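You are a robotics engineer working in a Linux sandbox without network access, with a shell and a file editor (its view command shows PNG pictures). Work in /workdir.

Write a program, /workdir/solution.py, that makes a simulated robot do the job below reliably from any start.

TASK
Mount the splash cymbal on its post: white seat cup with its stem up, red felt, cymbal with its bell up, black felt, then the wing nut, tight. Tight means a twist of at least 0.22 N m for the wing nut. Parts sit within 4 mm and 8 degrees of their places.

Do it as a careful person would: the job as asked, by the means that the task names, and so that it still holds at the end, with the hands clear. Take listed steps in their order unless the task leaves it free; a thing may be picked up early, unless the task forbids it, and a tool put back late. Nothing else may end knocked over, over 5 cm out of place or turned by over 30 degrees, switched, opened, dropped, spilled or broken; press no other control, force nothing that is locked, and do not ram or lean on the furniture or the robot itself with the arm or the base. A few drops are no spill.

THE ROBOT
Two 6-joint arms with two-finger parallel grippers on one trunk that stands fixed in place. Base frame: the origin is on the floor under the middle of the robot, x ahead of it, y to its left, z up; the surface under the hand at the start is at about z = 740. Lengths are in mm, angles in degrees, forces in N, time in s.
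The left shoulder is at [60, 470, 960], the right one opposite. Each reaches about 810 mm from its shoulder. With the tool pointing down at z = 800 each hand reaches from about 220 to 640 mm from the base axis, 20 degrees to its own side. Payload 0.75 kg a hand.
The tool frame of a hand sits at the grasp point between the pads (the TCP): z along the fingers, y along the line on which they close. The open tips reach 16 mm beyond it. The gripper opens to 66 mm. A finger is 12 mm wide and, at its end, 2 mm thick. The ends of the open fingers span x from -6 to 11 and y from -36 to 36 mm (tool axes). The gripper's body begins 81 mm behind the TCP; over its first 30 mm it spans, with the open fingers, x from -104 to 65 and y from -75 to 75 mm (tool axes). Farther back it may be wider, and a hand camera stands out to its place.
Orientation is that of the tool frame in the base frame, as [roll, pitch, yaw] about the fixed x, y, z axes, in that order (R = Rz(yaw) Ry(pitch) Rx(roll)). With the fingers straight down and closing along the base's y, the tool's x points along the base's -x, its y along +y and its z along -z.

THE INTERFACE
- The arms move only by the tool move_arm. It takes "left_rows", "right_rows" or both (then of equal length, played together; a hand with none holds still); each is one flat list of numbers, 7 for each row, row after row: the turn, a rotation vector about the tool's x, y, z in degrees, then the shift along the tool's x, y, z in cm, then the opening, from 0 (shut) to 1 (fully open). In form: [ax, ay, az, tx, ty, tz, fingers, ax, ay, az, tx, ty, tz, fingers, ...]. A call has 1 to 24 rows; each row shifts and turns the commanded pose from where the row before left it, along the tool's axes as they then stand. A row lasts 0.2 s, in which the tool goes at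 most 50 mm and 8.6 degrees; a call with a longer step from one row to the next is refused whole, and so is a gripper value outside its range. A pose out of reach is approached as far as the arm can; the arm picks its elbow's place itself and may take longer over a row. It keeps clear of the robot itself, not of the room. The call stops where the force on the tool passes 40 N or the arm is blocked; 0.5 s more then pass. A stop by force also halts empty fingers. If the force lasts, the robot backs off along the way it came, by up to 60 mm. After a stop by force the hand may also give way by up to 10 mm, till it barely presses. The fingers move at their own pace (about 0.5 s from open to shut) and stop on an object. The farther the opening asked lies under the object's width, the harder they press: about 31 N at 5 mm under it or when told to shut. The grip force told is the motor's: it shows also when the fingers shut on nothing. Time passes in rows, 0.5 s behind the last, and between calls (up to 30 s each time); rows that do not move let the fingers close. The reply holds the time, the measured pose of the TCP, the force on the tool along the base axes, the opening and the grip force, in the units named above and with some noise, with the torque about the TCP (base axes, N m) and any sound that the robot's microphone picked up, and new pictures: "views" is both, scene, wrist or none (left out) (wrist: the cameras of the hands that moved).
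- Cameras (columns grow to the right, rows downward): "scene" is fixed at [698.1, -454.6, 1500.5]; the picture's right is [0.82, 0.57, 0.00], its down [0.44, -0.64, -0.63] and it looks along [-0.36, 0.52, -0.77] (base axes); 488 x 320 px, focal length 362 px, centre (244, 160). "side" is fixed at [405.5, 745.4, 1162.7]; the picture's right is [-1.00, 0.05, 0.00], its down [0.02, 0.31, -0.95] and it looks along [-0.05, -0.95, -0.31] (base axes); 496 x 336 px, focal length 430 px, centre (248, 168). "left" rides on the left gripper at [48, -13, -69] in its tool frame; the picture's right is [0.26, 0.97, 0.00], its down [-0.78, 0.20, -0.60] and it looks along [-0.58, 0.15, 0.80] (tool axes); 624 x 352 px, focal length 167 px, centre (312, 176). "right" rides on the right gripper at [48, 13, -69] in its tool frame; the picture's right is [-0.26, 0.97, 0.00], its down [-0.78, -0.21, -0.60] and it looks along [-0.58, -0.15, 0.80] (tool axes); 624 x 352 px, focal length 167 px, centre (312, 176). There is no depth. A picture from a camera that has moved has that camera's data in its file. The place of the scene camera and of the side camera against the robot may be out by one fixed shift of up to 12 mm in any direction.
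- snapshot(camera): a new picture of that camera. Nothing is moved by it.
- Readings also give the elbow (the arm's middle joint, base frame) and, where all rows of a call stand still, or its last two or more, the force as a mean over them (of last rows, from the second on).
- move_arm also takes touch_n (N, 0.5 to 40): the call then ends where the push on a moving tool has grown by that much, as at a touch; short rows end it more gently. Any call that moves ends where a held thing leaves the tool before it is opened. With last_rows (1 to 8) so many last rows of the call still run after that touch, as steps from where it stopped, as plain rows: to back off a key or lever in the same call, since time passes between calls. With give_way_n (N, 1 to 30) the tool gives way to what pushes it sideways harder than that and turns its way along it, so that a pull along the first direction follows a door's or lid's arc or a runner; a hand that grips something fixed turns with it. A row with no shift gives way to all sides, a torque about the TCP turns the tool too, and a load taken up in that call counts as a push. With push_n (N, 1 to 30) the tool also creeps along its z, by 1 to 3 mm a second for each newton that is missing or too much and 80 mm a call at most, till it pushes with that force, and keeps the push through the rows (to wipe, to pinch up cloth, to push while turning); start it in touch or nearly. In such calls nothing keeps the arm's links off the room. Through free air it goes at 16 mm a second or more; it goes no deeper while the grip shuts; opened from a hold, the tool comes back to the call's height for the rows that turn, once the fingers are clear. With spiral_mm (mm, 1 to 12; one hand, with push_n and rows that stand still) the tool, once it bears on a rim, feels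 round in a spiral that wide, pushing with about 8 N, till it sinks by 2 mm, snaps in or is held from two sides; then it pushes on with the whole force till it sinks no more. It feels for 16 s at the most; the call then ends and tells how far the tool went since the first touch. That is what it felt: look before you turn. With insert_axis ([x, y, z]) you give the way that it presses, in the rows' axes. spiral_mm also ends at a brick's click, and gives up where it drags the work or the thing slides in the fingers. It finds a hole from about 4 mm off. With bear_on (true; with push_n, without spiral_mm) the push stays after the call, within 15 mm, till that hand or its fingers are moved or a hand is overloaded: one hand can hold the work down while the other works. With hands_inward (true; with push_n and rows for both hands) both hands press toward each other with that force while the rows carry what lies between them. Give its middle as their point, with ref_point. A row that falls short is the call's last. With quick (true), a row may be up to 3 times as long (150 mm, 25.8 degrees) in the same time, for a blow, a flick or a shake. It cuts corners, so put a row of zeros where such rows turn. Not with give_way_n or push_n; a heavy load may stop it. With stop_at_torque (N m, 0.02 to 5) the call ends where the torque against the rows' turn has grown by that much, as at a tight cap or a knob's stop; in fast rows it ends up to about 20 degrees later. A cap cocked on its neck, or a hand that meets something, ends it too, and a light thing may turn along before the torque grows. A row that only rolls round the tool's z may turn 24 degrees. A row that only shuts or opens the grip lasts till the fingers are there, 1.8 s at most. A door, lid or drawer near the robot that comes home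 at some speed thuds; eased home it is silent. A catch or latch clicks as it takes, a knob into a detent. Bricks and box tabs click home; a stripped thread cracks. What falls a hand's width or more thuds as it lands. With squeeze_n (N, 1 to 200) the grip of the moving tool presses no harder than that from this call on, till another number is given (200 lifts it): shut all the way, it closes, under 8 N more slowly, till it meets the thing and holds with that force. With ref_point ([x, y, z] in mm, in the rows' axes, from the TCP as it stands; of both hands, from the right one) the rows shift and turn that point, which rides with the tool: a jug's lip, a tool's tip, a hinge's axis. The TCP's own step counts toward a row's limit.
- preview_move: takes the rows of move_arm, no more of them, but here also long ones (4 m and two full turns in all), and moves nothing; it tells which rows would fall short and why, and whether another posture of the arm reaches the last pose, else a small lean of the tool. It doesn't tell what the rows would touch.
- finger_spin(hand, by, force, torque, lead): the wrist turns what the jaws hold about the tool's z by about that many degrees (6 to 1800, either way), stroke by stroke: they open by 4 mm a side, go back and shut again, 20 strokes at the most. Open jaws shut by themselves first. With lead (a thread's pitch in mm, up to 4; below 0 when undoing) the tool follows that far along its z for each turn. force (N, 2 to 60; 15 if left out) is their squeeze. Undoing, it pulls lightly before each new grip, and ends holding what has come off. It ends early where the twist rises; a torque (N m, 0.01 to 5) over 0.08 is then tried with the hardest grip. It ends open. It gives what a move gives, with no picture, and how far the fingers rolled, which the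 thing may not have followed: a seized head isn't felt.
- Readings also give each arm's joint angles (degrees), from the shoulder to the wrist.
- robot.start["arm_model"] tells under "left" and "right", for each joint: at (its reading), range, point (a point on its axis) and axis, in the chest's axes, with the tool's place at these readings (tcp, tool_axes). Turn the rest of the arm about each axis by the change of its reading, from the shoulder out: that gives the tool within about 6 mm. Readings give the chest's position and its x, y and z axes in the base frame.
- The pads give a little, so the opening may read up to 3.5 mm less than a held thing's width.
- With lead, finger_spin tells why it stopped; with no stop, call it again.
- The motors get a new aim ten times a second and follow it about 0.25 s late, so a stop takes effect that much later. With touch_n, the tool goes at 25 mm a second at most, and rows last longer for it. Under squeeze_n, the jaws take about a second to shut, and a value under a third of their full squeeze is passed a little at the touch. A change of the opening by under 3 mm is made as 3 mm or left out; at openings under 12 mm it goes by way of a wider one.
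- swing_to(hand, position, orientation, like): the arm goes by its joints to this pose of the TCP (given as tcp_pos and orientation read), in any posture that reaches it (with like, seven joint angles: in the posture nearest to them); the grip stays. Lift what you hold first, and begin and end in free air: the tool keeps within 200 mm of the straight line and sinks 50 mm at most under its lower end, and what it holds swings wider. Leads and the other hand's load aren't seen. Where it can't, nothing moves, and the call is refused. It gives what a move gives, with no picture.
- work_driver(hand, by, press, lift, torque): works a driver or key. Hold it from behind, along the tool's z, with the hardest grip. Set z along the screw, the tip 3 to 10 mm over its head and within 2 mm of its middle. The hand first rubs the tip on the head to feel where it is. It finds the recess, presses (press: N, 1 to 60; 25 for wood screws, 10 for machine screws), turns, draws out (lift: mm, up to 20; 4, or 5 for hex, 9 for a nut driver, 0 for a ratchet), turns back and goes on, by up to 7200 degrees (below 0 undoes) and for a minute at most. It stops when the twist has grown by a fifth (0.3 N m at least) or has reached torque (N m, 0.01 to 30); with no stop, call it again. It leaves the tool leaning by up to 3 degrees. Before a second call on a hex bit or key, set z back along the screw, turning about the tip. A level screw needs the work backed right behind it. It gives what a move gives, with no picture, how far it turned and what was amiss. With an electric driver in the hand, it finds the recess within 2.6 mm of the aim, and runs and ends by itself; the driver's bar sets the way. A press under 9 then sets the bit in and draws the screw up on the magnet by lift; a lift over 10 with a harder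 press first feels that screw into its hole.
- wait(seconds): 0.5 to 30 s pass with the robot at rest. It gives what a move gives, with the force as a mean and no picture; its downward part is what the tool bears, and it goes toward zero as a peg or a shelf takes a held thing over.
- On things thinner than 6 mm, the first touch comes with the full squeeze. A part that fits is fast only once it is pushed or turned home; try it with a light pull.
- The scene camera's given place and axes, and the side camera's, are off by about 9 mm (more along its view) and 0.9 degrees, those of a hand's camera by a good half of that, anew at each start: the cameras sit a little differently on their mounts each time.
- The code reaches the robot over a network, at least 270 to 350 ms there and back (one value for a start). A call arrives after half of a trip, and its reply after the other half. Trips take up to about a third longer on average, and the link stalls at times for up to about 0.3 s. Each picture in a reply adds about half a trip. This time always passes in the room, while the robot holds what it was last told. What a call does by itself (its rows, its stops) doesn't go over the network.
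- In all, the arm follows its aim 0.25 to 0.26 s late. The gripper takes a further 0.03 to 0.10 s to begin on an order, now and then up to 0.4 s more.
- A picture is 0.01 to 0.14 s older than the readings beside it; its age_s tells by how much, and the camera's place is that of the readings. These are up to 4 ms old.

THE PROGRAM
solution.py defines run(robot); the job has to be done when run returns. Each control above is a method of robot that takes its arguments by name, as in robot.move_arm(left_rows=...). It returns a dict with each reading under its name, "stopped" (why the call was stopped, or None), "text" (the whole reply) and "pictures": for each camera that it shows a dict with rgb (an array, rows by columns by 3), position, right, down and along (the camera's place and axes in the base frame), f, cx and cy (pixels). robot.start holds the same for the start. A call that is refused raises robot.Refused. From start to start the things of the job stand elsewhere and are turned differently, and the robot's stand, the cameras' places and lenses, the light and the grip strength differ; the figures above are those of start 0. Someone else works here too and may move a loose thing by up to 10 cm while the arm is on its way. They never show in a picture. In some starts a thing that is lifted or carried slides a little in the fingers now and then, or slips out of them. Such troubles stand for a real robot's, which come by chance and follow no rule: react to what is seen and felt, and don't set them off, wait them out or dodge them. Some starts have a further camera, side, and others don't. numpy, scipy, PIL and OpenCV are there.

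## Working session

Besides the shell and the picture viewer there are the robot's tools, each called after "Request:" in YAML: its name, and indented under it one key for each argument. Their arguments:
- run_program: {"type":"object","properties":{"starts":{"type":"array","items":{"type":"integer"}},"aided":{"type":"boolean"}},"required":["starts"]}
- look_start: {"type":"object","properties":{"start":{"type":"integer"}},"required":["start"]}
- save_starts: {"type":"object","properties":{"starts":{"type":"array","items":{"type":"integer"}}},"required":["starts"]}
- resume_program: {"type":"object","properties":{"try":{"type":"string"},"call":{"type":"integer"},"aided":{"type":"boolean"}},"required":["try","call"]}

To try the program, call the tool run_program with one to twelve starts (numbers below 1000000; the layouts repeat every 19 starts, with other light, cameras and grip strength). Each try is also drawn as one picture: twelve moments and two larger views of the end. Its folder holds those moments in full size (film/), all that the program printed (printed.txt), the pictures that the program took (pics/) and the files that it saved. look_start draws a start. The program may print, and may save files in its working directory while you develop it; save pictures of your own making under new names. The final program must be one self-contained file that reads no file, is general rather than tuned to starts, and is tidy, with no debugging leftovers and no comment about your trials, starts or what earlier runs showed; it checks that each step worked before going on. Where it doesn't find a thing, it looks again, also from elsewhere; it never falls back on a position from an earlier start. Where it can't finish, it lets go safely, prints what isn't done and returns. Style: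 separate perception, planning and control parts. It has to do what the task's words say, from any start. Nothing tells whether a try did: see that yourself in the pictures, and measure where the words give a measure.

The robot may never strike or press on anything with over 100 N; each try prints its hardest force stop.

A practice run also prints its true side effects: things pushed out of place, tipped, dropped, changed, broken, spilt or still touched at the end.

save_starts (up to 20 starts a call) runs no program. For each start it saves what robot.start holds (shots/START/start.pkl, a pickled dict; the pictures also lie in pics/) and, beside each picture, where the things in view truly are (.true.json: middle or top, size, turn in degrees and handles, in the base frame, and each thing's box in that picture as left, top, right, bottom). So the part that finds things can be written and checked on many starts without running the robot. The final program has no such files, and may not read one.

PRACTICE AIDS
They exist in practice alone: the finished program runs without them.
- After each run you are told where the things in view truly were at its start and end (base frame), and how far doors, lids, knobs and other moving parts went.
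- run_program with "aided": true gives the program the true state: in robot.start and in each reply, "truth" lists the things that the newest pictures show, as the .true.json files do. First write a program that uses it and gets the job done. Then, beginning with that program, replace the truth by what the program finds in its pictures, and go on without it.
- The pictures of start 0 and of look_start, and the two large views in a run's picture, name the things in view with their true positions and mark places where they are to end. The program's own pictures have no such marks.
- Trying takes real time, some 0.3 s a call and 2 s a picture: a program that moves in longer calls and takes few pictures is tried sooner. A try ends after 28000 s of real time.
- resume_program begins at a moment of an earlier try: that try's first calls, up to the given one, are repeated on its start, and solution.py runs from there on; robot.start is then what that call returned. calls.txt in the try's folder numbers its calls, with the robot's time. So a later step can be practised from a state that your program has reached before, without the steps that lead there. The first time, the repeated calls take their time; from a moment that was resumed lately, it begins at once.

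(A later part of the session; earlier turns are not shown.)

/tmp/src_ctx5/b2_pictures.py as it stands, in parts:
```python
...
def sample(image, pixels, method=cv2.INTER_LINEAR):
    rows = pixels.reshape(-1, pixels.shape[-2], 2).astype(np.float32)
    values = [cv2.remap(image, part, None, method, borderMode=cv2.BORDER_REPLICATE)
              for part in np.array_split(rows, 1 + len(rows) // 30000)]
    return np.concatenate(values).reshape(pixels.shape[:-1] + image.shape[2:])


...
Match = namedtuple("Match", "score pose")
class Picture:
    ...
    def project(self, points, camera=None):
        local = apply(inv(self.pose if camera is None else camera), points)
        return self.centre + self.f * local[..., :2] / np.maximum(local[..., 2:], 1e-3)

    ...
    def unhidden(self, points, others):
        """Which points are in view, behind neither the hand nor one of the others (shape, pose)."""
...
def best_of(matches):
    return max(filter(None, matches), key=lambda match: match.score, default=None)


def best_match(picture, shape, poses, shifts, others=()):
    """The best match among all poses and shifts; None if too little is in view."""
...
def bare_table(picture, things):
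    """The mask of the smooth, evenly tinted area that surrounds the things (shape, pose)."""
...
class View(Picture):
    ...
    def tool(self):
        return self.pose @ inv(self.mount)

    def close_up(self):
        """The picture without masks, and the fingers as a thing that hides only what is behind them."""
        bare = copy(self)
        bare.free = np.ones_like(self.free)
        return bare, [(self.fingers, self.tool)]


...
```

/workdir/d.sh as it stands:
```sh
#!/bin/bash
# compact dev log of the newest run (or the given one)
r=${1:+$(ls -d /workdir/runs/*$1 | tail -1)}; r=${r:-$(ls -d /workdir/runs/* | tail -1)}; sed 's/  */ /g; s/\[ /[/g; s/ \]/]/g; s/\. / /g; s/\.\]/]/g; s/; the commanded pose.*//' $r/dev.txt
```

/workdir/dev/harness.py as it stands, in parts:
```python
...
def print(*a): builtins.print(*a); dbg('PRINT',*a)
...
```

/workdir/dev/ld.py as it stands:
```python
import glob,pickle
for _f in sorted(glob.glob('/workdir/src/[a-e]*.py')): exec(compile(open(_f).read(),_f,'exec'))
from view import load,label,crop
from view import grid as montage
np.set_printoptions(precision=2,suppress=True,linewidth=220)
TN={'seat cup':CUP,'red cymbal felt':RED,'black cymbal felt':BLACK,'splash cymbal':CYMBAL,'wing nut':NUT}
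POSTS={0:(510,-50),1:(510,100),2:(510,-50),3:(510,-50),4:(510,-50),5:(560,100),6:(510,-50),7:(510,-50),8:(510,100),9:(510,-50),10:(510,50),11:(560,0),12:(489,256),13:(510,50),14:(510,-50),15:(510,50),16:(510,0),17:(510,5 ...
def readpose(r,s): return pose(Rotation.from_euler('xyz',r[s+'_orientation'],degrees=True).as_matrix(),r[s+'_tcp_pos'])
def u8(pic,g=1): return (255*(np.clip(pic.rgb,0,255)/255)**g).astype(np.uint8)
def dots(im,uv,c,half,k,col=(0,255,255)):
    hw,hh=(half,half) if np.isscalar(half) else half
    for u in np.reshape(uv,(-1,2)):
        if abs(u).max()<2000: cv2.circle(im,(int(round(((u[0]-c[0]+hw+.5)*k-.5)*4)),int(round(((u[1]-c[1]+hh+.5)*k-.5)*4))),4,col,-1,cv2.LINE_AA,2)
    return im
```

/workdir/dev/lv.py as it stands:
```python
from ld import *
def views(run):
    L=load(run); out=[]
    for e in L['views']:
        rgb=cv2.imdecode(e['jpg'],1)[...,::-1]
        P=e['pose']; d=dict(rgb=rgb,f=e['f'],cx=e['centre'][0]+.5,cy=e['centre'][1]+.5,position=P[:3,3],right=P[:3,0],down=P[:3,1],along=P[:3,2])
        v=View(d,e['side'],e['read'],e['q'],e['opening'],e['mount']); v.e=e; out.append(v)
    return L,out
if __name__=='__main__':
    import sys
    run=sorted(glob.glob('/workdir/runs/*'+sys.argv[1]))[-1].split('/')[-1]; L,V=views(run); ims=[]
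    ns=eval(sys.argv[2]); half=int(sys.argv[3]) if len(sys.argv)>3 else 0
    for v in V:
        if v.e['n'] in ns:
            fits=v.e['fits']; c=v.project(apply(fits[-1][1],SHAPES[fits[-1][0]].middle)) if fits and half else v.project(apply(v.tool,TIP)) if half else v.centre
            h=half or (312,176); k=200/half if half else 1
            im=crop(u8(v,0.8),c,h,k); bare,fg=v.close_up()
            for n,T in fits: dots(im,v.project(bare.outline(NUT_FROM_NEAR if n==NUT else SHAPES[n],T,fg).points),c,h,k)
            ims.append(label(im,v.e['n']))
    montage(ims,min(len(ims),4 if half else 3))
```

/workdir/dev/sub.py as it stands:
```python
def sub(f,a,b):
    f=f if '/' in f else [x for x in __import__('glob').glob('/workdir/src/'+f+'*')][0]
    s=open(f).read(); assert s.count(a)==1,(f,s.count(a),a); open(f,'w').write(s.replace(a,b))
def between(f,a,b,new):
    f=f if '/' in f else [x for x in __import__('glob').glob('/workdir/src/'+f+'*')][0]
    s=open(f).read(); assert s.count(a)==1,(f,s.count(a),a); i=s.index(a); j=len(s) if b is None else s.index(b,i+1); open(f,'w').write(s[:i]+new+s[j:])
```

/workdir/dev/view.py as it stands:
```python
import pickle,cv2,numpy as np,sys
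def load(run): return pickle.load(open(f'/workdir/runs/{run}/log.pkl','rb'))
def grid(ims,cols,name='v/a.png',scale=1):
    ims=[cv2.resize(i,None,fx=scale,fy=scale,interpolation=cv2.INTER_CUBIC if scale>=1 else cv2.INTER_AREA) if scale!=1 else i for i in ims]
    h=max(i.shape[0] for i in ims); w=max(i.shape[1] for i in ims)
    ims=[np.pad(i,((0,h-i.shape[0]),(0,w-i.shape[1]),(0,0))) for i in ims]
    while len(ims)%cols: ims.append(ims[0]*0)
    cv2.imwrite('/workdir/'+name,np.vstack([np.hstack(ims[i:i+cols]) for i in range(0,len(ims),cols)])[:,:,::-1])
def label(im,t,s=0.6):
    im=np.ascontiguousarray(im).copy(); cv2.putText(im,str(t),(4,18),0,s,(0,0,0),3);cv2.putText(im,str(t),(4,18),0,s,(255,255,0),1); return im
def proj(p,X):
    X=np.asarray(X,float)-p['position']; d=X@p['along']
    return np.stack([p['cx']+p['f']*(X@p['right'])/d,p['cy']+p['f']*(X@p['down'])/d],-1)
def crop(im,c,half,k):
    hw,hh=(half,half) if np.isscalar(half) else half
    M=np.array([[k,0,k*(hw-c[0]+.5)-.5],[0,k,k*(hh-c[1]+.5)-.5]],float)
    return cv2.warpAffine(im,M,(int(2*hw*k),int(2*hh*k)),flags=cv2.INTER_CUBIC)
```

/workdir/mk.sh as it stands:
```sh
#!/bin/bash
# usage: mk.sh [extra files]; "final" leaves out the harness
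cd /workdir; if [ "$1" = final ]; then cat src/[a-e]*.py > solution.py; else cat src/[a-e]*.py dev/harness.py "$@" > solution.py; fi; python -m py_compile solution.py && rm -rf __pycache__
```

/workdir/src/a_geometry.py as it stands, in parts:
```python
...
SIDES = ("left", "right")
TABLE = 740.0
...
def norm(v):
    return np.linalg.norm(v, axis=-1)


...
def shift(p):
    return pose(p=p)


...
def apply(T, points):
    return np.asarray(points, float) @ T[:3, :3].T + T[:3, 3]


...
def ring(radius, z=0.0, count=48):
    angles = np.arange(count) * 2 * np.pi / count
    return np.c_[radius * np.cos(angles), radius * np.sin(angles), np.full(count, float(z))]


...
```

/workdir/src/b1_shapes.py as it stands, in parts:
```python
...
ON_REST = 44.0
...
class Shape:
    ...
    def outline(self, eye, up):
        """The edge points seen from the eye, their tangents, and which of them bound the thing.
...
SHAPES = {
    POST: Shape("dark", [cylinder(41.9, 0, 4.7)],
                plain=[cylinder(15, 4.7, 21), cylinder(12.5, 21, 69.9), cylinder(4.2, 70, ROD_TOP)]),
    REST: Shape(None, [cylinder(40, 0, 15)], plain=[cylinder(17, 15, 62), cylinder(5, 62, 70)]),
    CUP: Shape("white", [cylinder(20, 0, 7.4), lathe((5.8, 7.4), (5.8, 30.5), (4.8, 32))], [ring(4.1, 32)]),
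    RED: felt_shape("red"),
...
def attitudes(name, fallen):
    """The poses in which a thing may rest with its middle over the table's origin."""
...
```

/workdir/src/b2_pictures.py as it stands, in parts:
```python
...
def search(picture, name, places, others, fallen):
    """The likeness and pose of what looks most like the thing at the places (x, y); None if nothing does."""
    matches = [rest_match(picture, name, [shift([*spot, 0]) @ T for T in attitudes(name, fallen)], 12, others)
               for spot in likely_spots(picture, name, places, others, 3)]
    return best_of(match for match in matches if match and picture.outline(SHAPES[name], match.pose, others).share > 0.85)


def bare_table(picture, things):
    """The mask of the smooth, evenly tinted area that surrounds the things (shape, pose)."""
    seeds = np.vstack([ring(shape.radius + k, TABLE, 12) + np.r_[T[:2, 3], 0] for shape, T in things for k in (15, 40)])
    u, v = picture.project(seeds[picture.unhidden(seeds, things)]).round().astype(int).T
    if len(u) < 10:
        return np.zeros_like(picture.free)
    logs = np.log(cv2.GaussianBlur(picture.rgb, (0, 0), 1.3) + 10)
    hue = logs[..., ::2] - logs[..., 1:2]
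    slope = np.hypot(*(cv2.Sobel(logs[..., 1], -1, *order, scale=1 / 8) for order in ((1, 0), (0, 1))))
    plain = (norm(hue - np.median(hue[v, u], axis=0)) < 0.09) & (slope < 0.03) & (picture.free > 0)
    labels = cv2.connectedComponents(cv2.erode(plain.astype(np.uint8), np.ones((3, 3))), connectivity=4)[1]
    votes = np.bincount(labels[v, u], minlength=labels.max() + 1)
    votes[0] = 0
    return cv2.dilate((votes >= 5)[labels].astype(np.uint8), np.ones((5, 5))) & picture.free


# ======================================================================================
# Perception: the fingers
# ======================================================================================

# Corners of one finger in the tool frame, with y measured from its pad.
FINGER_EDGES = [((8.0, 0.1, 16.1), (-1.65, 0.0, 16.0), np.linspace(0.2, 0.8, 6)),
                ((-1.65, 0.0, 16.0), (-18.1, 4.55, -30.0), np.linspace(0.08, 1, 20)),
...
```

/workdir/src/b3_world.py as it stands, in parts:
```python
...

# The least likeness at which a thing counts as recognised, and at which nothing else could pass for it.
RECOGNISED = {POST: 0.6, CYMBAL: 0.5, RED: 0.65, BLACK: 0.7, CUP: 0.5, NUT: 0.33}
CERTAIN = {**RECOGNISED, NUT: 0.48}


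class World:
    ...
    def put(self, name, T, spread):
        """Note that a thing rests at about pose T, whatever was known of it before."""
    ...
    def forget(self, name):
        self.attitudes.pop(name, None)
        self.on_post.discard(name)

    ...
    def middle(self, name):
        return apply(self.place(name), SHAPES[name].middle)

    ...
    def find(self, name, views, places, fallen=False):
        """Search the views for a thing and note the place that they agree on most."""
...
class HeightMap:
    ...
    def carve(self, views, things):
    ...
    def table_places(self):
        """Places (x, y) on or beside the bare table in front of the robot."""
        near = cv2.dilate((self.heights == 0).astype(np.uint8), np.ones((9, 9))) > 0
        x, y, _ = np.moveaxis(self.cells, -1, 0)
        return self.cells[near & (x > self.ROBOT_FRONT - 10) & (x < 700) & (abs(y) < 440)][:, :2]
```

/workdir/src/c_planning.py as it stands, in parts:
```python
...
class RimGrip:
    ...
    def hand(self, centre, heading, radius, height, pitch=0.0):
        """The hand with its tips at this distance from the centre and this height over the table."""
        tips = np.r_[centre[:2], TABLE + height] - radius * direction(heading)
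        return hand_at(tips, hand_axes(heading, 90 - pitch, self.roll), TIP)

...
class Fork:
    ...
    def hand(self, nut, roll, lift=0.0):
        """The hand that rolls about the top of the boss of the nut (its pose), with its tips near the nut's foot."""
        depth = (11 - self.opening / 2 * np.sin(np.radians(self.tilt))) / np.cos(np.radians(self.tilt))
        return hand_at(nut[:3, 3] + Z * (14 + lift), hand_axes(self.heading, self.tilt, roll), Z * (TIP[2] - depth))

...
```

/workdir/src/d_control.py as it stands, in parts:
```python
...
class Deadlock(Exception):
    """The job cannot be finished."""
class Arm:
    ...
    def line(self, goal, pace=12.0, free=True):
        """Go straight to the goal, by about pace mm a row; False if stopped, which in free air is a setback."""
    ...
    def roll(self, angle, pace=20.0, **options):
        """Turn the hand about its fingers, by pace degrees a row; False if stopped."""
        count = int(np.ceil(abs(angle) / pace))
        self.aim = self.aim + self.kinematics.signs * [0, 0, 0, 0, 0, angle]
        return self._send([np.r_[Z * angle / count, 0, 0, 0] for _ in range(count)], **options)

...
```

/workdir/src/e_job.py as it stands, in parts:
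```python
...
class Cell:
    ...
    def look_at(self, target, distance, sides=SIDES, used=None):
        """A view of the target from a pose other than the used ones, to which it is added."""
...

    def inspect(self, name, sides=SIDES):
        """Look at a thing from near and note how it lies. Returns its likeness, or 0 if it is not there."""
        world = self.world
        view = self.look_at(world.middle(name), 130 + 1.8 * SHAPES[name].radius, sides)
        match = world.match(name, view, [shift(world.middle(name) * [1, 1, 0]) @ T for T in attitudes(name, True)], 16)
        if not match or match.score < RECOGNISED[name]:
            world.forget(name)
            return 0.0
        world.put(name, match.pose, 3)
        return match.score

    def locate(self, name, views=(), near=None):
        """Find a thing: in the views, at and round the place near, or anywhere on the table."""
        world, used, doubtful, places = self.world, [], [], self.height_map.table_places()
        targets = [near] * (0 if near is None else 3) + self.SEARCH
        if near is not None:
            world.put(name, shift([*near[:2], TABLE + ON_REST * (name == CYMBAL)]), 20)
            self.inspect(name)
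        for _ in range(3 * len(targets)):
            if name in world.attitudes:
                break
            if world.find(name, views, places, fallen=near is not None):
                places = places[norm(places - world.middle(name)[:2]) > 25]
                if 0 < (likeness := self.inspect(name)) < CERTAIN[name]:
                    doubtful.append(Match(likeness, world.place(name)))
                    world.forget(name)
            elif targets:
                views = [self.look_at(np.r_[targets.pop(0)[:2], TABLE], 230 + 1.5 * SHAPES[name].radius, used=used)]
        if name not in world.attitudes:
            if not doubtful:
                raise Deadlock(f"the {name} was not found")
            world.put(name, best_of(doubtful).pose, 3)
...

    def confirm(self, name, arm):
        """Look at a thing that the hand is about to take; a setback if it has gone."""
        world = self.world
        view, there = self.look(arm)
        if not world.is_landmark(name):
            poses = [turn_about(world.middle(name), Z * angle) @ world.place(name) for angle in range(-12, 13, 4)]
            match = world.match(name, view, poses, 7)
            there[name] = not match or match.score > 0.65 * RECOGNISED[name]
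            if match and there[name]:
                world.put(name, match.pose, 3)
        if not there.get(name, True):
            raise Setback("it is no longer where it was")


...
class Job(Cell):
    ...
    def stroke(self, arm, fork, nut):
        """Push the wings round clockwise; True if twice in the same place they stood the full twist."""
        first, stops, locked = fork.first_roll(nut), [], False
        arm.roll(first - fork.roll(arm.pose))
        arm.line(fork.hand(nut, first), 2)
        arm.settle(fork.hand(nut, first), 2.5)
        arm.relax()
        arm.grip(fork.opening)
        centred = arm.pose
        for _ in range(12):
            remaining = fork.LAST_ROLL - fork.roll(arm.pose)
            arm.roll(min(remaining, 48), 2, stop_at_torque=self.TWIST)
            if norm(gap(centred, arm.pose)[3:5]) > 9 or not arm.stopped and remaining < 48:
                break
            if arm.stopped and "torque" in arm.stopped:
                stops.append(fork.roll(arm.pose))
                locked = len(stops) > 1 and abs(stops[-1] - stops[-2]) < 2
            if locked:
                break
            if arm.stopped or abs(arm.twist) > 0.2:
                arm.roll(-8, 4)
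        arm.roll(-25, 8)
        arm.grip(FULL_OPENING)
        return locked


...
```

```bash
cd /workdir; ./d.sh 043_start13 | grep -vE " look " | cut -c1-190 | head -50; for s in 11 12 16; do echo == $s; ./d.sh 043_start$s | grep -E "PLAN (w|f)|PRINT|force|stroke" | cut -c1-150; done
```

```text
#26 find post [506.3 45.3 742.3] y-0 t0 
#26 find cymbal [438 147.8 793.8] y-0 t0 true [427 150 794] y-115 t0 z44
#26 find red felt [509.1 -124.7 746] y0 t0 true [506 -121 746] y159 t0 z0
#26 find black felt [413.8 -198.2 746] y0 t0 true [412 -193 746] y36 t0 z0
#26 find seat cup [378.2 -11.4 756] y-0 t0 true [377 -6 756] y104 t0 z0
#26 find wing nut [428.1 -78.1 750.5] y173 t90 true [426 -77 750] y175 t90 z0
#27 route 3
#32 match wing nut [0.31, 0.65] [429.1 -77.7 750.5] y174 t90 true [426 -77 750] y175 t90 z0
#32 PLAN cymbal right -90 75 60 3
#32 PLAN cymbal right -90 75 60 3
#32 STEP wing nut make_ready
#32 PLAN wing nut left 7 w45.5 t38 h-96 at [427.9 -90.2] -> (array([383.9, 301.9]), 'up') t42 h-60
#35 match wing nut [0.62] [428.5 -77.3 750.5] y176 t90 true [426 -77 750] y175 t90 z0
#37 match wing nut [0.65] [429.1 -77.1 750.5] y173 t90 true [426 -77 750] y175 t90 z0
#39 match wing nut [0.61] [428.9 -75.7 750.5] y172 t90 true [426 -77 750] y175 t90 z0
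#40 move l contact [430.4 -62.7 762.8] miss [-0 -0.4 -0.1 -0.2 0.9 1.6] F [-3.8 3.3 2]
#41 grip 45.8
#43 hand wing nut 0.76 d [1.5 -0.3 1.4 -2.2 -0.4 1.9] [429.1 -76.1 787.7] y170 t90 true [427 -75 788] y173 t89 z38 op 45.8
#46 ! move_arm stopped in row 6 (left hand): the held thing left the tool
#47 PRINT wing nut: stopped in row 6 (left hand): the held thing left the tool
#54 match wing nut [0.17, 0.22] [371.7 290.7 750.5] y-116 t90 true [381 282 749] y55 t125 z-7
#54 find wing nut False true [381 282 749] y55 t125 z-7
#57 find wing nut [379.9 285.8 750.5] y54 t90 true [381 282 749] y55 t125 z-7
#60 match wing nut [0.33, 0.43] [383.6 282.9 749.4] y56 t126 true [381 282 749] y55 t125 z-7
#60 find wing nut False true [381 282 749] y55 t125 z-7
#63 find wing nut False true [381 282 749] y55 t125 z-7
#66 find wing nut [627.8 92.7 750.5] y-113 t90 true [381 282 749] y55 t125 z-7
#69 match wing nut [0.16, 0.23] [616.7 79.5 750.5] y-136 t90 true [381 282 749] y55 t125 z-7
#69 find wing nut False true [381 282 749] y55 t125 z-7
#72 find wing nut [575.2 -417.4 750.5] y87 t90 true [381 282 749] y55 t125 z-7
#76 match wing nut [0.32, 0.38] [558.2 -429.9 750.5] y48 t90 true [381 282 749] y55 t125 z-7
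#76 find wing nut False true [381 282 749] y55 t125 z-7
#80 find wing nut [437.9 -320.1 750.5] y89 t90 true [381 282 749] y55 t125 z-7
#84 match wing nut [0.34, 0.34] [422.4 -311.9 750.5] y109 t90 true [381 282 749] y55 t125 z-7
#84 find wing nut [437.6 -330.9 750.5] y88 t90 true [381 282 749] y55 t125 z-7
#87 match wing nut [0.12, 0.33] [428.2 -334.5 750.5] y153 t90 true [381 282 749] y55 t125 z-7
#87 find wing nut False true [381 282 749] y55 t125 z-7
#87 route 3
#93 find wing nut [405.5 104 752.5] y178 t0 true [381 282 749] y55 t125 z-7
#96 match wing nut [None, None] None true [381 282 749] y55 t125 z-7
#96 find wing nut False true [381 282 749] y55 t125 z-7
#99 find wing nut [570.7 -308.8 750.5] y-49 t90 true [381 282 749] y55 t125 z-7
#103 match wing nut [0.28, 0.37] [578 -324.4 750.5] y-8 t90 true [381 282 749] y55 t125 z-7
#103 find wing nut False true [381 282 749] y55 t125 z-7
#107 find wing nut False true [381 282 749] y55 t125 z-7
#110 find wing nut False true [381 282 749] y55 t125 z-7
#114 find wing nut [549.4 -429.3 752.5] y20 t0 true [381 282 749] y55 t125 z-7
#117 match wing nut [0.39, 0.5] [551.6 -428.2 750.5] y-174 t90 true [381 282 749] y55 t125 z-7
#117 PLAN wing nut right 56 w45.5 t0 h116 at [552.9 -440.6] -> (array([327.2, -257.7]), 'lie') t0 h86
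#117 route 3
== 11
#30 PLAN wing nut left 16 w13 t36 h27 at [509.8 62.6] -> (array([380.7, -11.7]), 'lie') t36 h-20
#41 PRINT wing nut: stopped in row 5 (left hand): the held thing left the tool
#48 PLAN wing nut right 19 w13 t36 h31 at [512.3 58.8] -> (array([312.7, -107.2]), 'lie') t36 h-80
#72 PLAN wing nut right 6 w45.5 t34 h-174 at [312.5 -106.5] -> (array([367.9, -0.4]), 'up') t46 h10
#94 PLAN wing nut right 1 w20 t34 h101 at [368.6 -1] -> post t34 h40
#224 PLAN wing nut right 1 w20 t34 h101 at [368.3 -1.3] -> post t34 h40
#248 PLAN forks [('right', 33, 43), ('left', 35, -43)]
#262 stroke r False from 15 62:0.03 110:-0.08 155:-0.10 off [-0.1 0.2 4]
#276 stroke r False from -66 -19:-0.07 30:-0.02 77:-0.10 126:-0.08 155:-0.14 off [-0.3 0.8 4.3]
#289 stroke r False from -64 -17:-0.04 31:-0.04 79:-0.08 127:-0.07 155:-0.05 off [0.6 0.7 7.9]
#301 stroke r False from -63 -15:-0.04 33:-0.04 81:-0.10 129:-0.01 155:-0.02 off [0.4 0.9 4.1]
#313 stroke r False from -60 -12:-0.02 36:-0.04 83:-0.07 131:-0.10 155:-0.05 off [0.8 -0.2 2.2]
#325 stroke r False from -60 -13:0.00 35:-0.06 83:-0.10 131:-0.11 155:-0.04 off [1.8 -0.2 2.8]
#337 stroke r False from -59 -12:-0.02 37:-0.07 84:-0.09 132:-0.03 155:-0.01 off [1.1 0.4 3.9]
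#349 stroke r False from -59 -12:-0.07 37:-0.03 85:-0.11 132:-0.04 155:-0.03 off [1.4 0.5 2.3]
#361 stroke r False from -59 -12:-0.04 36:-0.03 84:-0.13 132:-0.05 155:0.00 off [0.8 0.3 2.8]
#373 stroke r False from -60 -13:-0.10 35:-0.05 83:-0.03 130:-0.11 155:-0.09 off [0.1 -0.4 4.4]
#387 stroke r False from -61 -13:-0.04 35:0.01 82:-0.10 131:-0.00 155:-0.08 off [1.3 1.2 4.1]
#399 stroke r False from -57 -10:-0.05 38:-0.07 86:-0.15 off [7.8 -0.9 10.3]
#414 stroke l False from -76 -29:-0.16 19:-0.14 off [1.5 -0.6 8.7]
#434 stroke r False from -104 -57:-0.08 -10:-0.13 39:-0.05 88:-0.05 135:-0.21 155:-0.06 off [17.9 -10.5 21]
#451 stroke l False from -33 14:-0.03 62:-0.04 110:-0.08 154:-0.15 off [1.6 0.6 1.7]
#464 stroke l False from -75 -29:-0.39 13:-0.00 60:-0.28 100:-0.15 off [0.9 1.3 -1]
#475 stroke l False from -41 7:-0.00 53:-0.45 94:-0.13 off [0.5 2 2.8]
#484 ! move_arm stopped in row 6 (left hand): the force on the tool passed its limit at 42 N (the readings
#489 stroke l False from -39 8:-0.05 55:-0.31 55:-0.05! 94:-0.10 off [-2.2 8.3 -7.7]
#504 stroke l False from -41 6:-0.04 14:-0.20! 47:-0.01! 86:-0.05 off [-3 6.6 -7]
#521 stroke l False from -40 8:0.04 13:-0.24! 20:-0.09! 59:-0.22 98:-0.08 off [-4.4 0.1 -3.1]
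#534 stroke l True from -40 7:-0.01 15:-0.20! 15:-0.07! off [-3.6 -2.2 -0.2]
== 12
#32 PLAN wing nut left 14 w45.5 t0 h155 at [543.6 235.2] -> (array([427.3, 102.8]), 'lie') t0 h-165
#56 PLAN wing nut left 6 w45.5 t42 h-11 at [427.1 102.8] -> (array([412.9, 104.6]), 'up') t38 h10
#79 PLAN wing nut left 0 w20 t0 h12 at [414.1 107.6] -> post t0 h0
#206 PLAN wing nut left 0 w20 t0 h-4 at [414 107.7] -> post t0 h0
#229 PLAN forks [('left', 0, -28)]
#244 stroke l False from -18 30:-0.01 78:-0.04 125:-0.04 155:-0.04 off [0.1 -0.9 1.1]
#256 stroke l False from -58 -11:-0.04 37:-0.03 85:-0.08 133:-0.02 155:-0.06 off [0.9 -1.4 0.5]
#268 stroke l False from -53 -5:-0.03 43:-0.03 91:-0.03 139:-0.05 155:-0.04 off [0.4 -1.6 1.2]
#280 stroke l False from -53 -6:-0.02 43:-0.04 90:-0.03 138:-0.06 155:-0.06 off [1.7 -1.1 0.5]
#292 stroke l False from -53 -5:-0.03 43:-0.02 91:-0.03 139:-0.05 155:-0.08 off [-0.1 -1.2 0.3]
#304 stroke l False from -55 -7:-0.03 41:-0.04 89:-0.08 137:0.00 155:-0.08 off [0.4 -1.1 -0.5]
#316 stroke l False from -53 -6:-0.02 43:-0.03 90:-0.05 139:-0.03 155:-0.06 off [1 -0.8 1.2]
#328 stroke l False from -52 -5:-0.02 44:-0.02 91:-0.06 139:-0.04 155:-0.02 off [0.7 -1.4 0.5]
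#340 stroke l False from -51 -3:-0.01 45:-0.02 93:-0.06 141:-0.00 155:-0.06 off [1.8 -0.8 -0.7]
#352 stroke l False from -51 -4:-0.04 45:-0.06 93:-0.01 141:-0.08 155:-0.05 off [1.3 -1.3 1.3]
#364 stroke l False from -53 -5:-0.04 42:-0.09 91:-0.01 138:-0.03 155:-0.03 off [0.2 -1.6 0.4]
#376 stroke l False from -55 -7:-0.02 41:-0.05 89:-0.06 137:-0.04 155:-0.00 off [1.1 -1.2 0.9]
#401 stroke l False from -53 -5:-0.03 42:-0.15 53:-0.02! 85:-0.04! 88:0.02! 107:-0.04! 120:-0.00! 154:-0.06 off [-2.2 -2.2 2.8]
#417 stroke l True from -58 -11:-0.27 28:-0.32 28:-0.05! 29:-0.06! off [1.6 -1.4 3.1]
== 16
#50 PLAN wing nut right 11 w45.5 t36 h-4 at [486.9 -145.1] -> (array([377 , -125.4]), 'lie') t36 h-50
#76 PLAN wing nut right 6 w45.5 t42 h130 at [377.7 -123] -> (array([322.9, 0.4]), 'up') t38 h-10
#98 PLAN wing nut left 0 w20 t26 h-101 at [323 1.5] -> post t26 h-70
#228 PLAN wing nut left 0 w20 t26 h-101 at [323 1.6] -> post t26 h-70
#253 PLAN forks [('left', 23, -46), ('right', 25, 46)]
#271 stroke l False from -144 -97:-0.01 -49:-0.05 -1:-0.04 48:-0.05 95:-0.06 143:-0.05 155:-0.04 off [-0.1 -0.6 5.6]
#283 stroke l False from -60 -12:-0.06 36:-0.02 84:-0.10 131:-0.17 155:-0.08 off [-0.3 -0.6 5.5]
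#295 stroke l False from -61 -14:-0.05 35:-0.01 83:-0.05 130:-0.08 155:-0.06 off [-0 -0.6 2.3]
#307 stroke l False from -60 -12:-0.05 36:-0.05 84:-0.08 132:-0.04 155:-0.04 off [0.1 -0.4 4.3]
#319 stroke l False from -62 -15:-0.03 33:-0.04 82:-0.04 129:-0.02 155:-0.08 off [0.9 -0.4 2.7]
#331 stroke l False from -59 -11:-0.03 37:-0.06 85:-0.07 132:-0.06 155:-0.08 off [0.1 -0.3 1.2]
#343 stroke l False from -59 -11:-0.09 36:-0.10 85:-0.06 133:-0.08 155:-0.06 off [-0.7 -1.8 3.6]
#355 stroke l False from -60 -12:-0.03 36:0.02 84:-0.04 132:-0.04 154:-0.10 off [0.3 -1.3 1.8]
#367 stroke l False from -60 -13:-0.05 35:-0.05 84:-0.07 131:-0.07 155:-0.05 off [-1.1 -1 1.4]
#381 stroke l False from -59 -11:-0.02 36:-0.08 84:-0.10 133:-0.01 155:-0.06 off [-0.1 -1.3 5.5]
#393 stroke l False from -58 -11:0.01 37:-0.08 85:-0.05 133:0.00 155:-0.10 off [0.6 -1.2 5.5]
#405 stroke l False from -61 -14:-0.02 34:-0.05 82:-0.06 130:-0.13 155:-0.10 off [-0.7 -1.5 5.4]
#420 stroke l False from -62 -14:-0.05 34:-0.04 81:-0.25 81:-0.03! 121:-0.11 off [-2.6 -5.1 10.8]
#446 stroke r True from -36 12:-0.14 18:-0.17! 12:-0.08! 18:-0.14! 16:-0.11! off [1 -1.8 1.9]
```

```bash
cd /workdir/dev; python lv.py 043_start13 "[54,60,69,76,84,103,117,122]" 60; sed -n 1,119p ../src/b2_pictures.py
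```

```text
# ======================================================================================
# Perception: pictures, and finding shapes in them
# ======================================================================================

def sample(image, pixels, method=cv2.INTER_LINEAR):
    rows = pixels.reshape(-1, pixels.shape[-2], 2).astype(np.float32)
    values = [cv2.remap(image, part, None, method, borderMode=cv2.BORDER_REPLICATE)
              for part in np.array_split(rows, 1 + len(rows) // 30000)]
    return np.concatenate(values).reshape(pixels.shape[:-1] + image.shape[2:])


def camera_pose(data):
    return pose(Rotation.from_matrix(np.c_[data["right"], data["down"], data["along"]]).as_matrix(), data["position"])


Outline = namedtuple("Outline", "points tangents bounding share")
Match = namedtuple("Match", "score pose")


class Picture:
    """One camera's picture; pose is where the camera is believed to have been."""

    def __init__(self, data):
        self.rgb = data["rgb"].astype(np.float32)
        self.f = data["f"]
        self.centre = np.array([data["cx"], data["cy"]]) - 0.5
        self.size = np.array(self.rgb.shape[1::-1])
        self.pose = camera_pose(data)
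        self.free = np.ones(self.rgb.shape[:2], np.uint8)
        self.smooth = cv2.GaussianBlur(self.rgb, (0, 0), 0.8)
        r, g, b = np.moveaxis(np.log(self.smooth + 10), 2, 0)
        glare = np.clip((self.smooth.min(2) - 190) / 40, 0, 1)
        vivid = cv2.dilate(np.maximum(r - b - 0.75, 0), np.ones((3, 3)))
        self.cues = {"red": r - g, "dark": -r, "white": 2.5 * r - g - 7 * vivid, "gold": 2.2 * r - g - 0.6 * b,
                     "chrome": 4 * (r - g) + 0.6 * glare - 12 * vivid}

    @cached_property
    def grain(self):
        """Cosine and sine of twice the angle of the edges' normals, fading where there is no edge."""
        dx, dy = (cv2.Sobel(np.sqrt(self.smooth), -1, *order, scale=1 / 8) for order in ((1, 0), (0, 1)))
        xx, yy, xy = (dx * dx).sum(2), (dy * dy).sum(2), (dx * dy).sum(2)
        return np.dstack([xx - yy, 2 * xy]) / (xx + yy + 0.08)[..., None]

    def project(self, points, camera=None):
        local = apply(inv(self.pose if camera is None else camera), points)
        return self.centre + self.f * local[..., :2] / np.maximum(local[..., 2:], 1e-3)

    def pixel_size(self, points):
        """How many mm a pixel covers at the points."""
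        return np.maximum(apply(inv(self.pose), points)[..., 2], 30) / self.f

    def shows(self, pixels, border=3):
        inside = ((pixels >= border) & (pixels < self.size - 1 - border)).all(-1)
        u, v = np.moveaxis(np.clip(np.round(pixels), 0, self.size - 1).astype(int), -1, 0)
        return inside & (self.free[v, u] > 0)

    def cover(self, points, margin=2):
        """Mark the convex hull of the points as hiding what lies behind it."""
        hull = cv2.convexHull(np.clip(self.project(points), -5000, 5000).round().astype(np.int32))
        cv2.fillConvexPoly(self.free, hull, 0)
        cv2.polylines(self.free, [hull], True, 0, 2 * margin + 1)

    def unhidden(self, points, others):
        """Which points are in view, behind neither the hand nor one of the others (shape, pose)."""
        eye, keep = self.pose[:3, 3], self.shows(self.project(points))
        for shape, T in others:
            near = keep & (norm(np.cross(unit(points - eye), T[:3, 3] - eye)) < norm(shape.corners).max())
            if near.any():
                keep[near] = ~shape.blocks(apply(inv(T), points[near]), apply(inv(T), eye[None]))
        return keep

    def outline(self, shape, T, others=()):
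        """The edges of a thing at pose T that are in view, and their share of all that face the camera."""
        points, tangents, bounding = shape.outline(apply(inv(T), self.pose[:3, 3]), T[2, :3])
        points, tangents = apply(T, points), tangents @ T[:3, :3].T
        keep = self.unhidden(points, others)
        return Outline(points[keep], tangents[keep], bounding[keep], keep.mean() if len(keep) else 0.0)

    def normals(self, points, tangents):
        """The pixels of points on an edge, and the edge's outward normals there."""
        pixels = self.project(points)
        along = unit(self.project(points + 0.05 * tangents) - pixels)
        return pixels, np.c_[-along[:, 1], along[:, 0]]

    def trace(self, pixels, normals, reach):
        """The strongest edge near each pixel along its normal: where it is, and whether there is one."""
        steps = np.arange(-reach - 1, reach + 1.01, 0.25)
        line = pixels[:, None] + steps[:, None] * normals[:, None]
        across = np.c_[-normals[:, 1], normals[:, 0]][:, None]
        colours = sum(sample(self.rgb, line + k * across, cv2.INTER_CUBIC) for k in (-0.7, 0, 0.7)) / 3
        slope, steps = norm(colours[:, 6:] - colours[:, :-6]), steps[4:-4]
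        before, middle, after = slope[:, :-2], slope[:, 1:-1], slope[:, 2:]
        peaks = (middle >= before) & (middle > after)
        best = np.arange(len(pixels)), np.argmax(peaks * middle * np.exp(-0.5 * (steps / reach) ** 2), 1)
        bend = np.minimum(before[best] - 2 * middle[best] + after[best], -1e-6)
        offset = steps[best[1]] + np.clip(0.125 * (before[best] - after[best]) / bend, -0.2, 0.2)
        return pixels + offset[:, None] * normals, peaks.any(1) & (middle[best] > 14)

    def contrast(self, cue, pixels, normals, width=2.0):
        """By how much the cue is stronger inside an outline than outside, from -1 to 1."""
        image = self.cues[cue]
        step = sample(image, pixels - width * normals) - sample(image, pixels + width * normals)
        return np.clip(step / 0.4, -1, 1)

    def likeness(self, cue, outline, shifts):
        """How well the outline, moved by each of the shifts, agrees with the edges and colours; 1 at best."""
        points, tangents, bounding, _ = outline
        normals = self.normals(points, tangents)[1]
        pixels = self.project(points + shifts[:, None])
        shown = self.shows(pixels)
        doubled = np.c_[normals[:, 0] ** 2 - normals[:, 1] ** 2, 2 * normals[:, 0] * normals[:, 1]]
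        edges = ((sample(self.grain, pixels) * doubled).sum(2) * shown).mean(1)
        if cue is None or not bounding.any():
            return edges
        colours = self.contrast(cue, pixels[:, bounding], normals[bounding]) * shown[:, bounding]
        return (edges + colours.mean(1)) / 2
```

View /workdir/v/a.png

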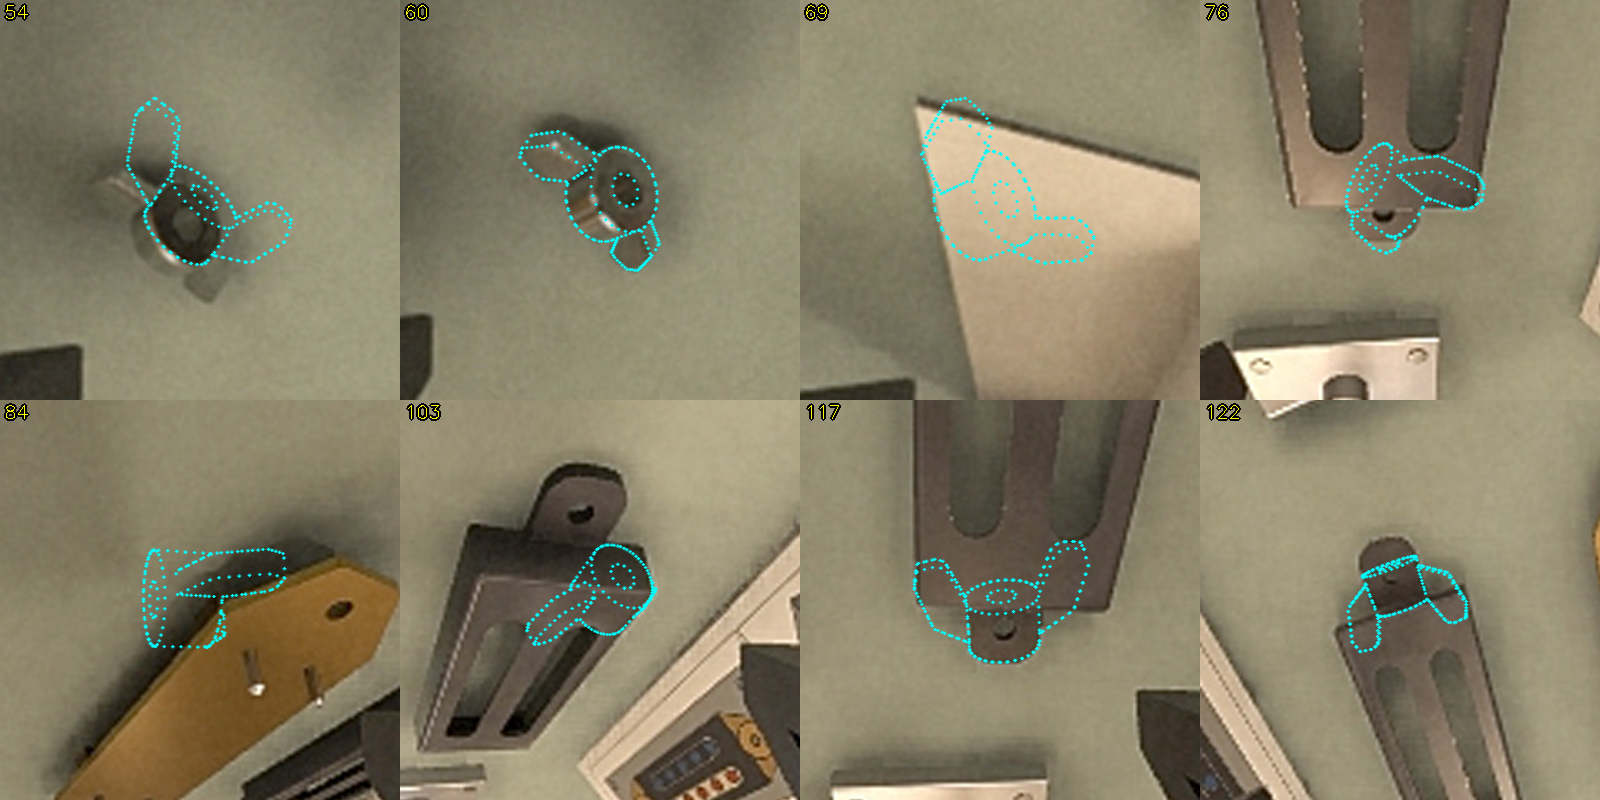

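```bash
cd /workdir; export OMP_NUM_THREADS=1; python - <<'E'
import sys; sys.path.insert(0,'dev')
from sub import *
sub('b2','''    return cv2.dilate((votes >= 5)[labels].astype(np.uint8), np.ones((5, 5))) & picture.free
''','''    return cv2.dilate((votes >= 5)[labels].astype(np.uint8), np.ones((5, 5))) & picture.free


def bare_around(picture, shape, T, things):
    """The share of bare table round one of the things; it is low round a detail of something larger."""
    around = ring(shape.radius + 12, TABLE) + apply(T, shape.middle) * [1, 1, 0]
    around = around[picture.unhidden(around, things)]
    return sample(bare_table(picture, things), picture.project(around), cv2.INTER_NEAREST).mean() if len(around) else 0.0
''')
E
./mk.sh; cd dev; cat ld.py; cat > iso.py <<'E'
from lv import *
import glob,sys
for d in sorted(glob.glob('/workdir/runs/04[23]*'))+sorted(glob.glob('/workdir/runs/02[5-9]*')):
    run=d.split('/')[-1]
    try: L,V=views(run)
    except Exception as ex: continue
    out=[]
    for v in V:
        e=v.e
        if 'things' not in e or v.opening<60: continue
        for n,T in e['fits']:
            if n==NUT and T[2,3]<TABLE+30 and v.tool[2,3]>TABLE+60:
                t=e['truth'].get(NUT); 
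                if not t: continue
                true=norm((np.array(t['centre'])-apply(T,SHAPES[n].middle))[:2])<22
                things=[(SHAPES[k],P) for k,P in e['things'].items() if k!=NUT]+[(SHAPES[n],T)]
                bare,fg=v.close_up(); m=best_match(bare,SHAPES[n],[T],np.zeros((1,3)),fg)
                if m and m.score>0.3: out.append(f"{'T' if true else 'f'}{m.score:.2f}/{bare_around(v,SHAPES[n],T,things):.2f}")
    print(run,*out)
E
python iso.py
```

```text
import glob,pickle
for _f in sorted(glob.glob('/workdir/src/[a-e]*.py')): exec(compile(open(_f).read(),_f,'exec'))
from view import load,label,crop
from view import grid as montage
np.set_printoptions(precision=2,suppress=True,linewidth=220)
TN={'seat cup':CUP,'red cymbal felt':RED,'black cymbal felt':BLACK,'splash cymbal':CYMBAL,'wing nut':NUT}
POSTS={0:(510,-50),1:(510,100),2:(510,-50),3:(510,-50),4:(510,-50),5:(560,100),6:(510,-50),7:(510,-50),8:(510,100),9:(510,-50),10:(510,50),11:(560,0),12:(489,256),13:(510,50),14:(510,-50),15:(510,50),16:(510,0),17:(510,50),18:(510,50)}
def readpose(r,s): return pose(Rotation.from_euler('xyz',r[s+'_orientation'],degrees=True).as_matrix(),r[s+'_tcp_pos'])
def u8(pic,g=1): return (255*(np.clip(pic.rgb,0,255)/255)**g).astype(np.uint8)
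def dots(im,uv,c,half,k,col=(0,255,255)):
    hw,hh=(half,half) if np.isscalar(half) else half
    for u in np.reshape(uv,(-1,2)):
        if abs(u).max()<2000: cv2.circle(im,(int(round(((u[0]-c[0]+hw+.5)*k-.5)*4)),int(round(((u[1]-c[1]+hh+.5)*k-.5)*4))),4,col,-1,cv2.LINE_AA,2)
    return im
042_start11 T0.63/1.00 T0.48/0.90 T0.31/0.95 T0.39/0.93 f0.47/0.63 f0.33/0.63 f0.37/0.67 f0.32/0.44 f0.36/0.65 f0.35/0.51 f0.31/0.61 T0.37/0.91 f0.30/0.83 f0.49/0.00 f0.41/0.78 f0.42/0.00
042_start7 T0.54/0.95 T0.51/1.00 T0.56/1.00 T0.43/0.92 T0.41/1.00
042_start8 f0.36/0.30 T0.54/1.00 T0.50/1.00 T0.62/0.97 T0.69/0.96 T0.32/0.93 T0.51/0.96 T0.52/0.98 T0.50/0.98 T0.48/0.98
042_start9 T0.55/0.95 T0.60/1.00 T0.70/0.93 T0.58/1.00 T0.69/1.00 T0.50/0.93 T0.52/0.98
043_start11 T0.64/1.00 T0.62/1.00 T0.60/0.94 T0.47/1.00 T0.53/1.00 T0.46/1.00 T0.50/1.00
043_start12 T0.67/1.00 T0.57/1.00 T0.63/1.00 T0.65/1.00 T0.44/1.00 T0.58/0.98 T0.48/1.00 T0.50/1.00
043_start13 T0.65/1.00 T0.62/1.00 T0.66/1.00 T0.43/1.00 f0.38/0.65 f0.35/0.58 f0.36/0.48 f0.38/0.42 f0.51/0.60 f0.47/0.60 f0.46/0.60 f0.44/0.60 f0.47/0.60 f0.47/0.62 f0.43/0.60 f0.45/0.58 f0.46/0.60
043_start16 T0.46/1.00 f0.33/0.39 f0.39/0.54 f0.44/0.52 T0.68/0.95 T0.44/1.00 T0.58/1.00 T0.72/0.89 T0.60/1.00 T0.59/1.00 T0.67/0.94 T0.67/0.98
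029_start1 T0.54/1.00 T0.52/1.00 T0.54/1.00 T0.43/1.00 T0.46/1.00
029_start2 T0.55/1.00 T0.61/1.00 T0.50/0.96 T0.48/1.00 T0.61/1.00 T0.63/1.00 T0.57/1.00
029_start4 T0.54/0.93 T0.55/1.00 T0.59/1.00 T0.59/1.00 T0.54/1.00 T0.57/1.00 T0.60/1.00 T0.61/1.00 T0.53/1.00 T0.53/1.00
029_start6 T0.65/0.96 T0.58/1.00 T0.62/0.88 T0.61/0.98 T0.48/1.00 f0.35/0.38 T0.45/1.00 f0.34/0.34 f0.35/0.72 f0.40/0.74 f0.37/0.74 f0.35/0.60 f0.39/0.67 f0.35/0.49
```

```bash
cd /workdir; export OMP_NUM_THREADS=1; python - <<'E'
import sys; sys.path.insert(0,'dev')
from sub import *
between('b2','def bare_around(','\n\n# =====','''def discount(picture, name, match, others):
    """The match with its likeness lowered unless bare table surrounds it: it may be a detail of something larger."""
    shape, things = SHAPES[name], [(SHAPES[name], match.pose), *others]
    around = ring(shape.radius + 12, TABLE) + apply(match.pose, shape.middle) * [1, 1, 0]
    around = around[picture.unhidden(around, things)]
    bare = sample(bare_table(picture, things), picture.project(around), cv2.INTER_NEAREST).mean() if len(around) else 1
    return Match(match.score * min(bare / 0.9, 1) ** 2, match.pose)
''')
sub('b2','''    return best_of(match for match in matches if match and picture.outline(SHAPES[name], match.pose, others).share > 0.85)
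''','''    whole = [match for match in matches if match and picture.outline(SHAPES[name], match.pose, others).share > 0.85]
    return best_of(discount(picture, name, match, others) if fallen or name == NUT else match for match in whole)
''')
sub('b3','''# The least likeness at which a thing counts as recognised, and at which nothing else could pass for it.
''','''# The least likeness at which a thing counts as recognised.
''')
sub('b3','''CERTAIN = {**RECOGNISED, NUT: 0.48}
''','')
between('e','    def inspect(self','    def confirm(self','''    def inspect(self, name, sides=SIDES):
        """Look at a thing from near and note how it lies; False if it is not there."""
        world = self.world
        view = self.look_at(world.middle(name), 130 + 1.8 * SHAPES[name].radius, sides)
        match = world.match(name, view, [shift(world.middle(name) * [1, 1, 0]) @ T for T in attitudes(name, True)], 16)
        world.forget(name)
        if match and discount(view, name, match, world.things()).score > RECOGNISED[name]:
            world.put(name, match.pose, 3)
            self.height_map.carve([], world.things())
        return name in world.attitudes

    def locate(self, name, views=(), near=None):
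        """Find a thing: at and round the place near, in the views, or anywhere on the table."""
        world, used, lost = self.world, [], near is not None
        if lost:
            world.put(name, shift([*near[:2], TABLE + ON_REST * (name == CYMBAL)]), 20)
            if self.inspect(name):
                return
        for target in [None] * bool(views) + [near] * 3 * lost + self.SEARCH * 2:
            if target is not None:
                views = [self.look_at(np.r_[target[:2], TABLE], 230 + 1.5 * SHAPES[name].radius, used=used)]
            places = self.height_map.table_places()
            for _ in range(3):
                if not world.find(name, views, places, lost):
                    break
                places = places[norm(places - world.middle(name)[:2]) > 25]
                if self.inspect(name):
                    return
        raise Deadlock(f"the {name} was not found")

''')
sub('c',"depth = (11 - self.opening","depth = (13 - self.opening")
sub('e','''            if arm.stopped or abs(arm.twist) > 0.2:
                arm.roll(-8, 4)
''','''            if arm.stopped or abs(arm.twist) > 0.2:
                arm.line(fork.hand(nut, fork.roll(arm.pose) - 8), 2, free=False)
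''')
E
./mk.sh; cat dev/f2.py | head -20; ls dev
```

```text
from pl import *
for s in range(38,57):
    W,M,park,mounts=world(s); P=W.place(POST)
    park={k:min(W.kinematics[k].postures(pose(hand_axes(0),[320,450*sg,1090])),key=lambda q:abs(q[3])) for k,sg in zip(SIDES,(1,-1))}
    for n in PARTS[:4]: W.stack(n,shift([*P[:2,3],TABLE+SEATS[n]]))
    room=Room(W,M,W.things([NUT,POST,CUP,RED,BLACK]),park); nut=shift([*P[:2,3],TABLE+111])
    out=[]
    for f in plan_forks(nut,room):
        Pp=np.array([f.sweep(nut)]); out.append(f'{f.side} t{f.tilt} strain {room.strain(f.side,Pp).min():.1f} crowd {room.crowding(f.side,Pp,66).max():.1f}')
    print(s%19,P[:2,3].round(),out)
body.py
cal1.py
cal2.py
cal3.py
cov.py
e1.py
e10.py
e11.py
e12.py
e13.py
e14.py
e15.py
e2.py
e3.py
e4.py
e5.py
e6.py
e7.py
e8.py
e9.py
f1.py
f2.py
fing.py
fit.py
fr.py
fr2.py
harness.py
harness_old.py
iso.py
j1.py
j2.py
ld.py
lib.py
lv.py
m1.py
m2.py
m3.py
maps.py
n1.py
off.py
pl.py
pl2.py
pl3.py
prim.py
pv.py
sg.py
sg2.py
sub.py
sw.py
t1.py
t2.py
t3.py
t4.py
t5.py
t6.py
t7.py
view.py
x1.py
x_fric.py
```

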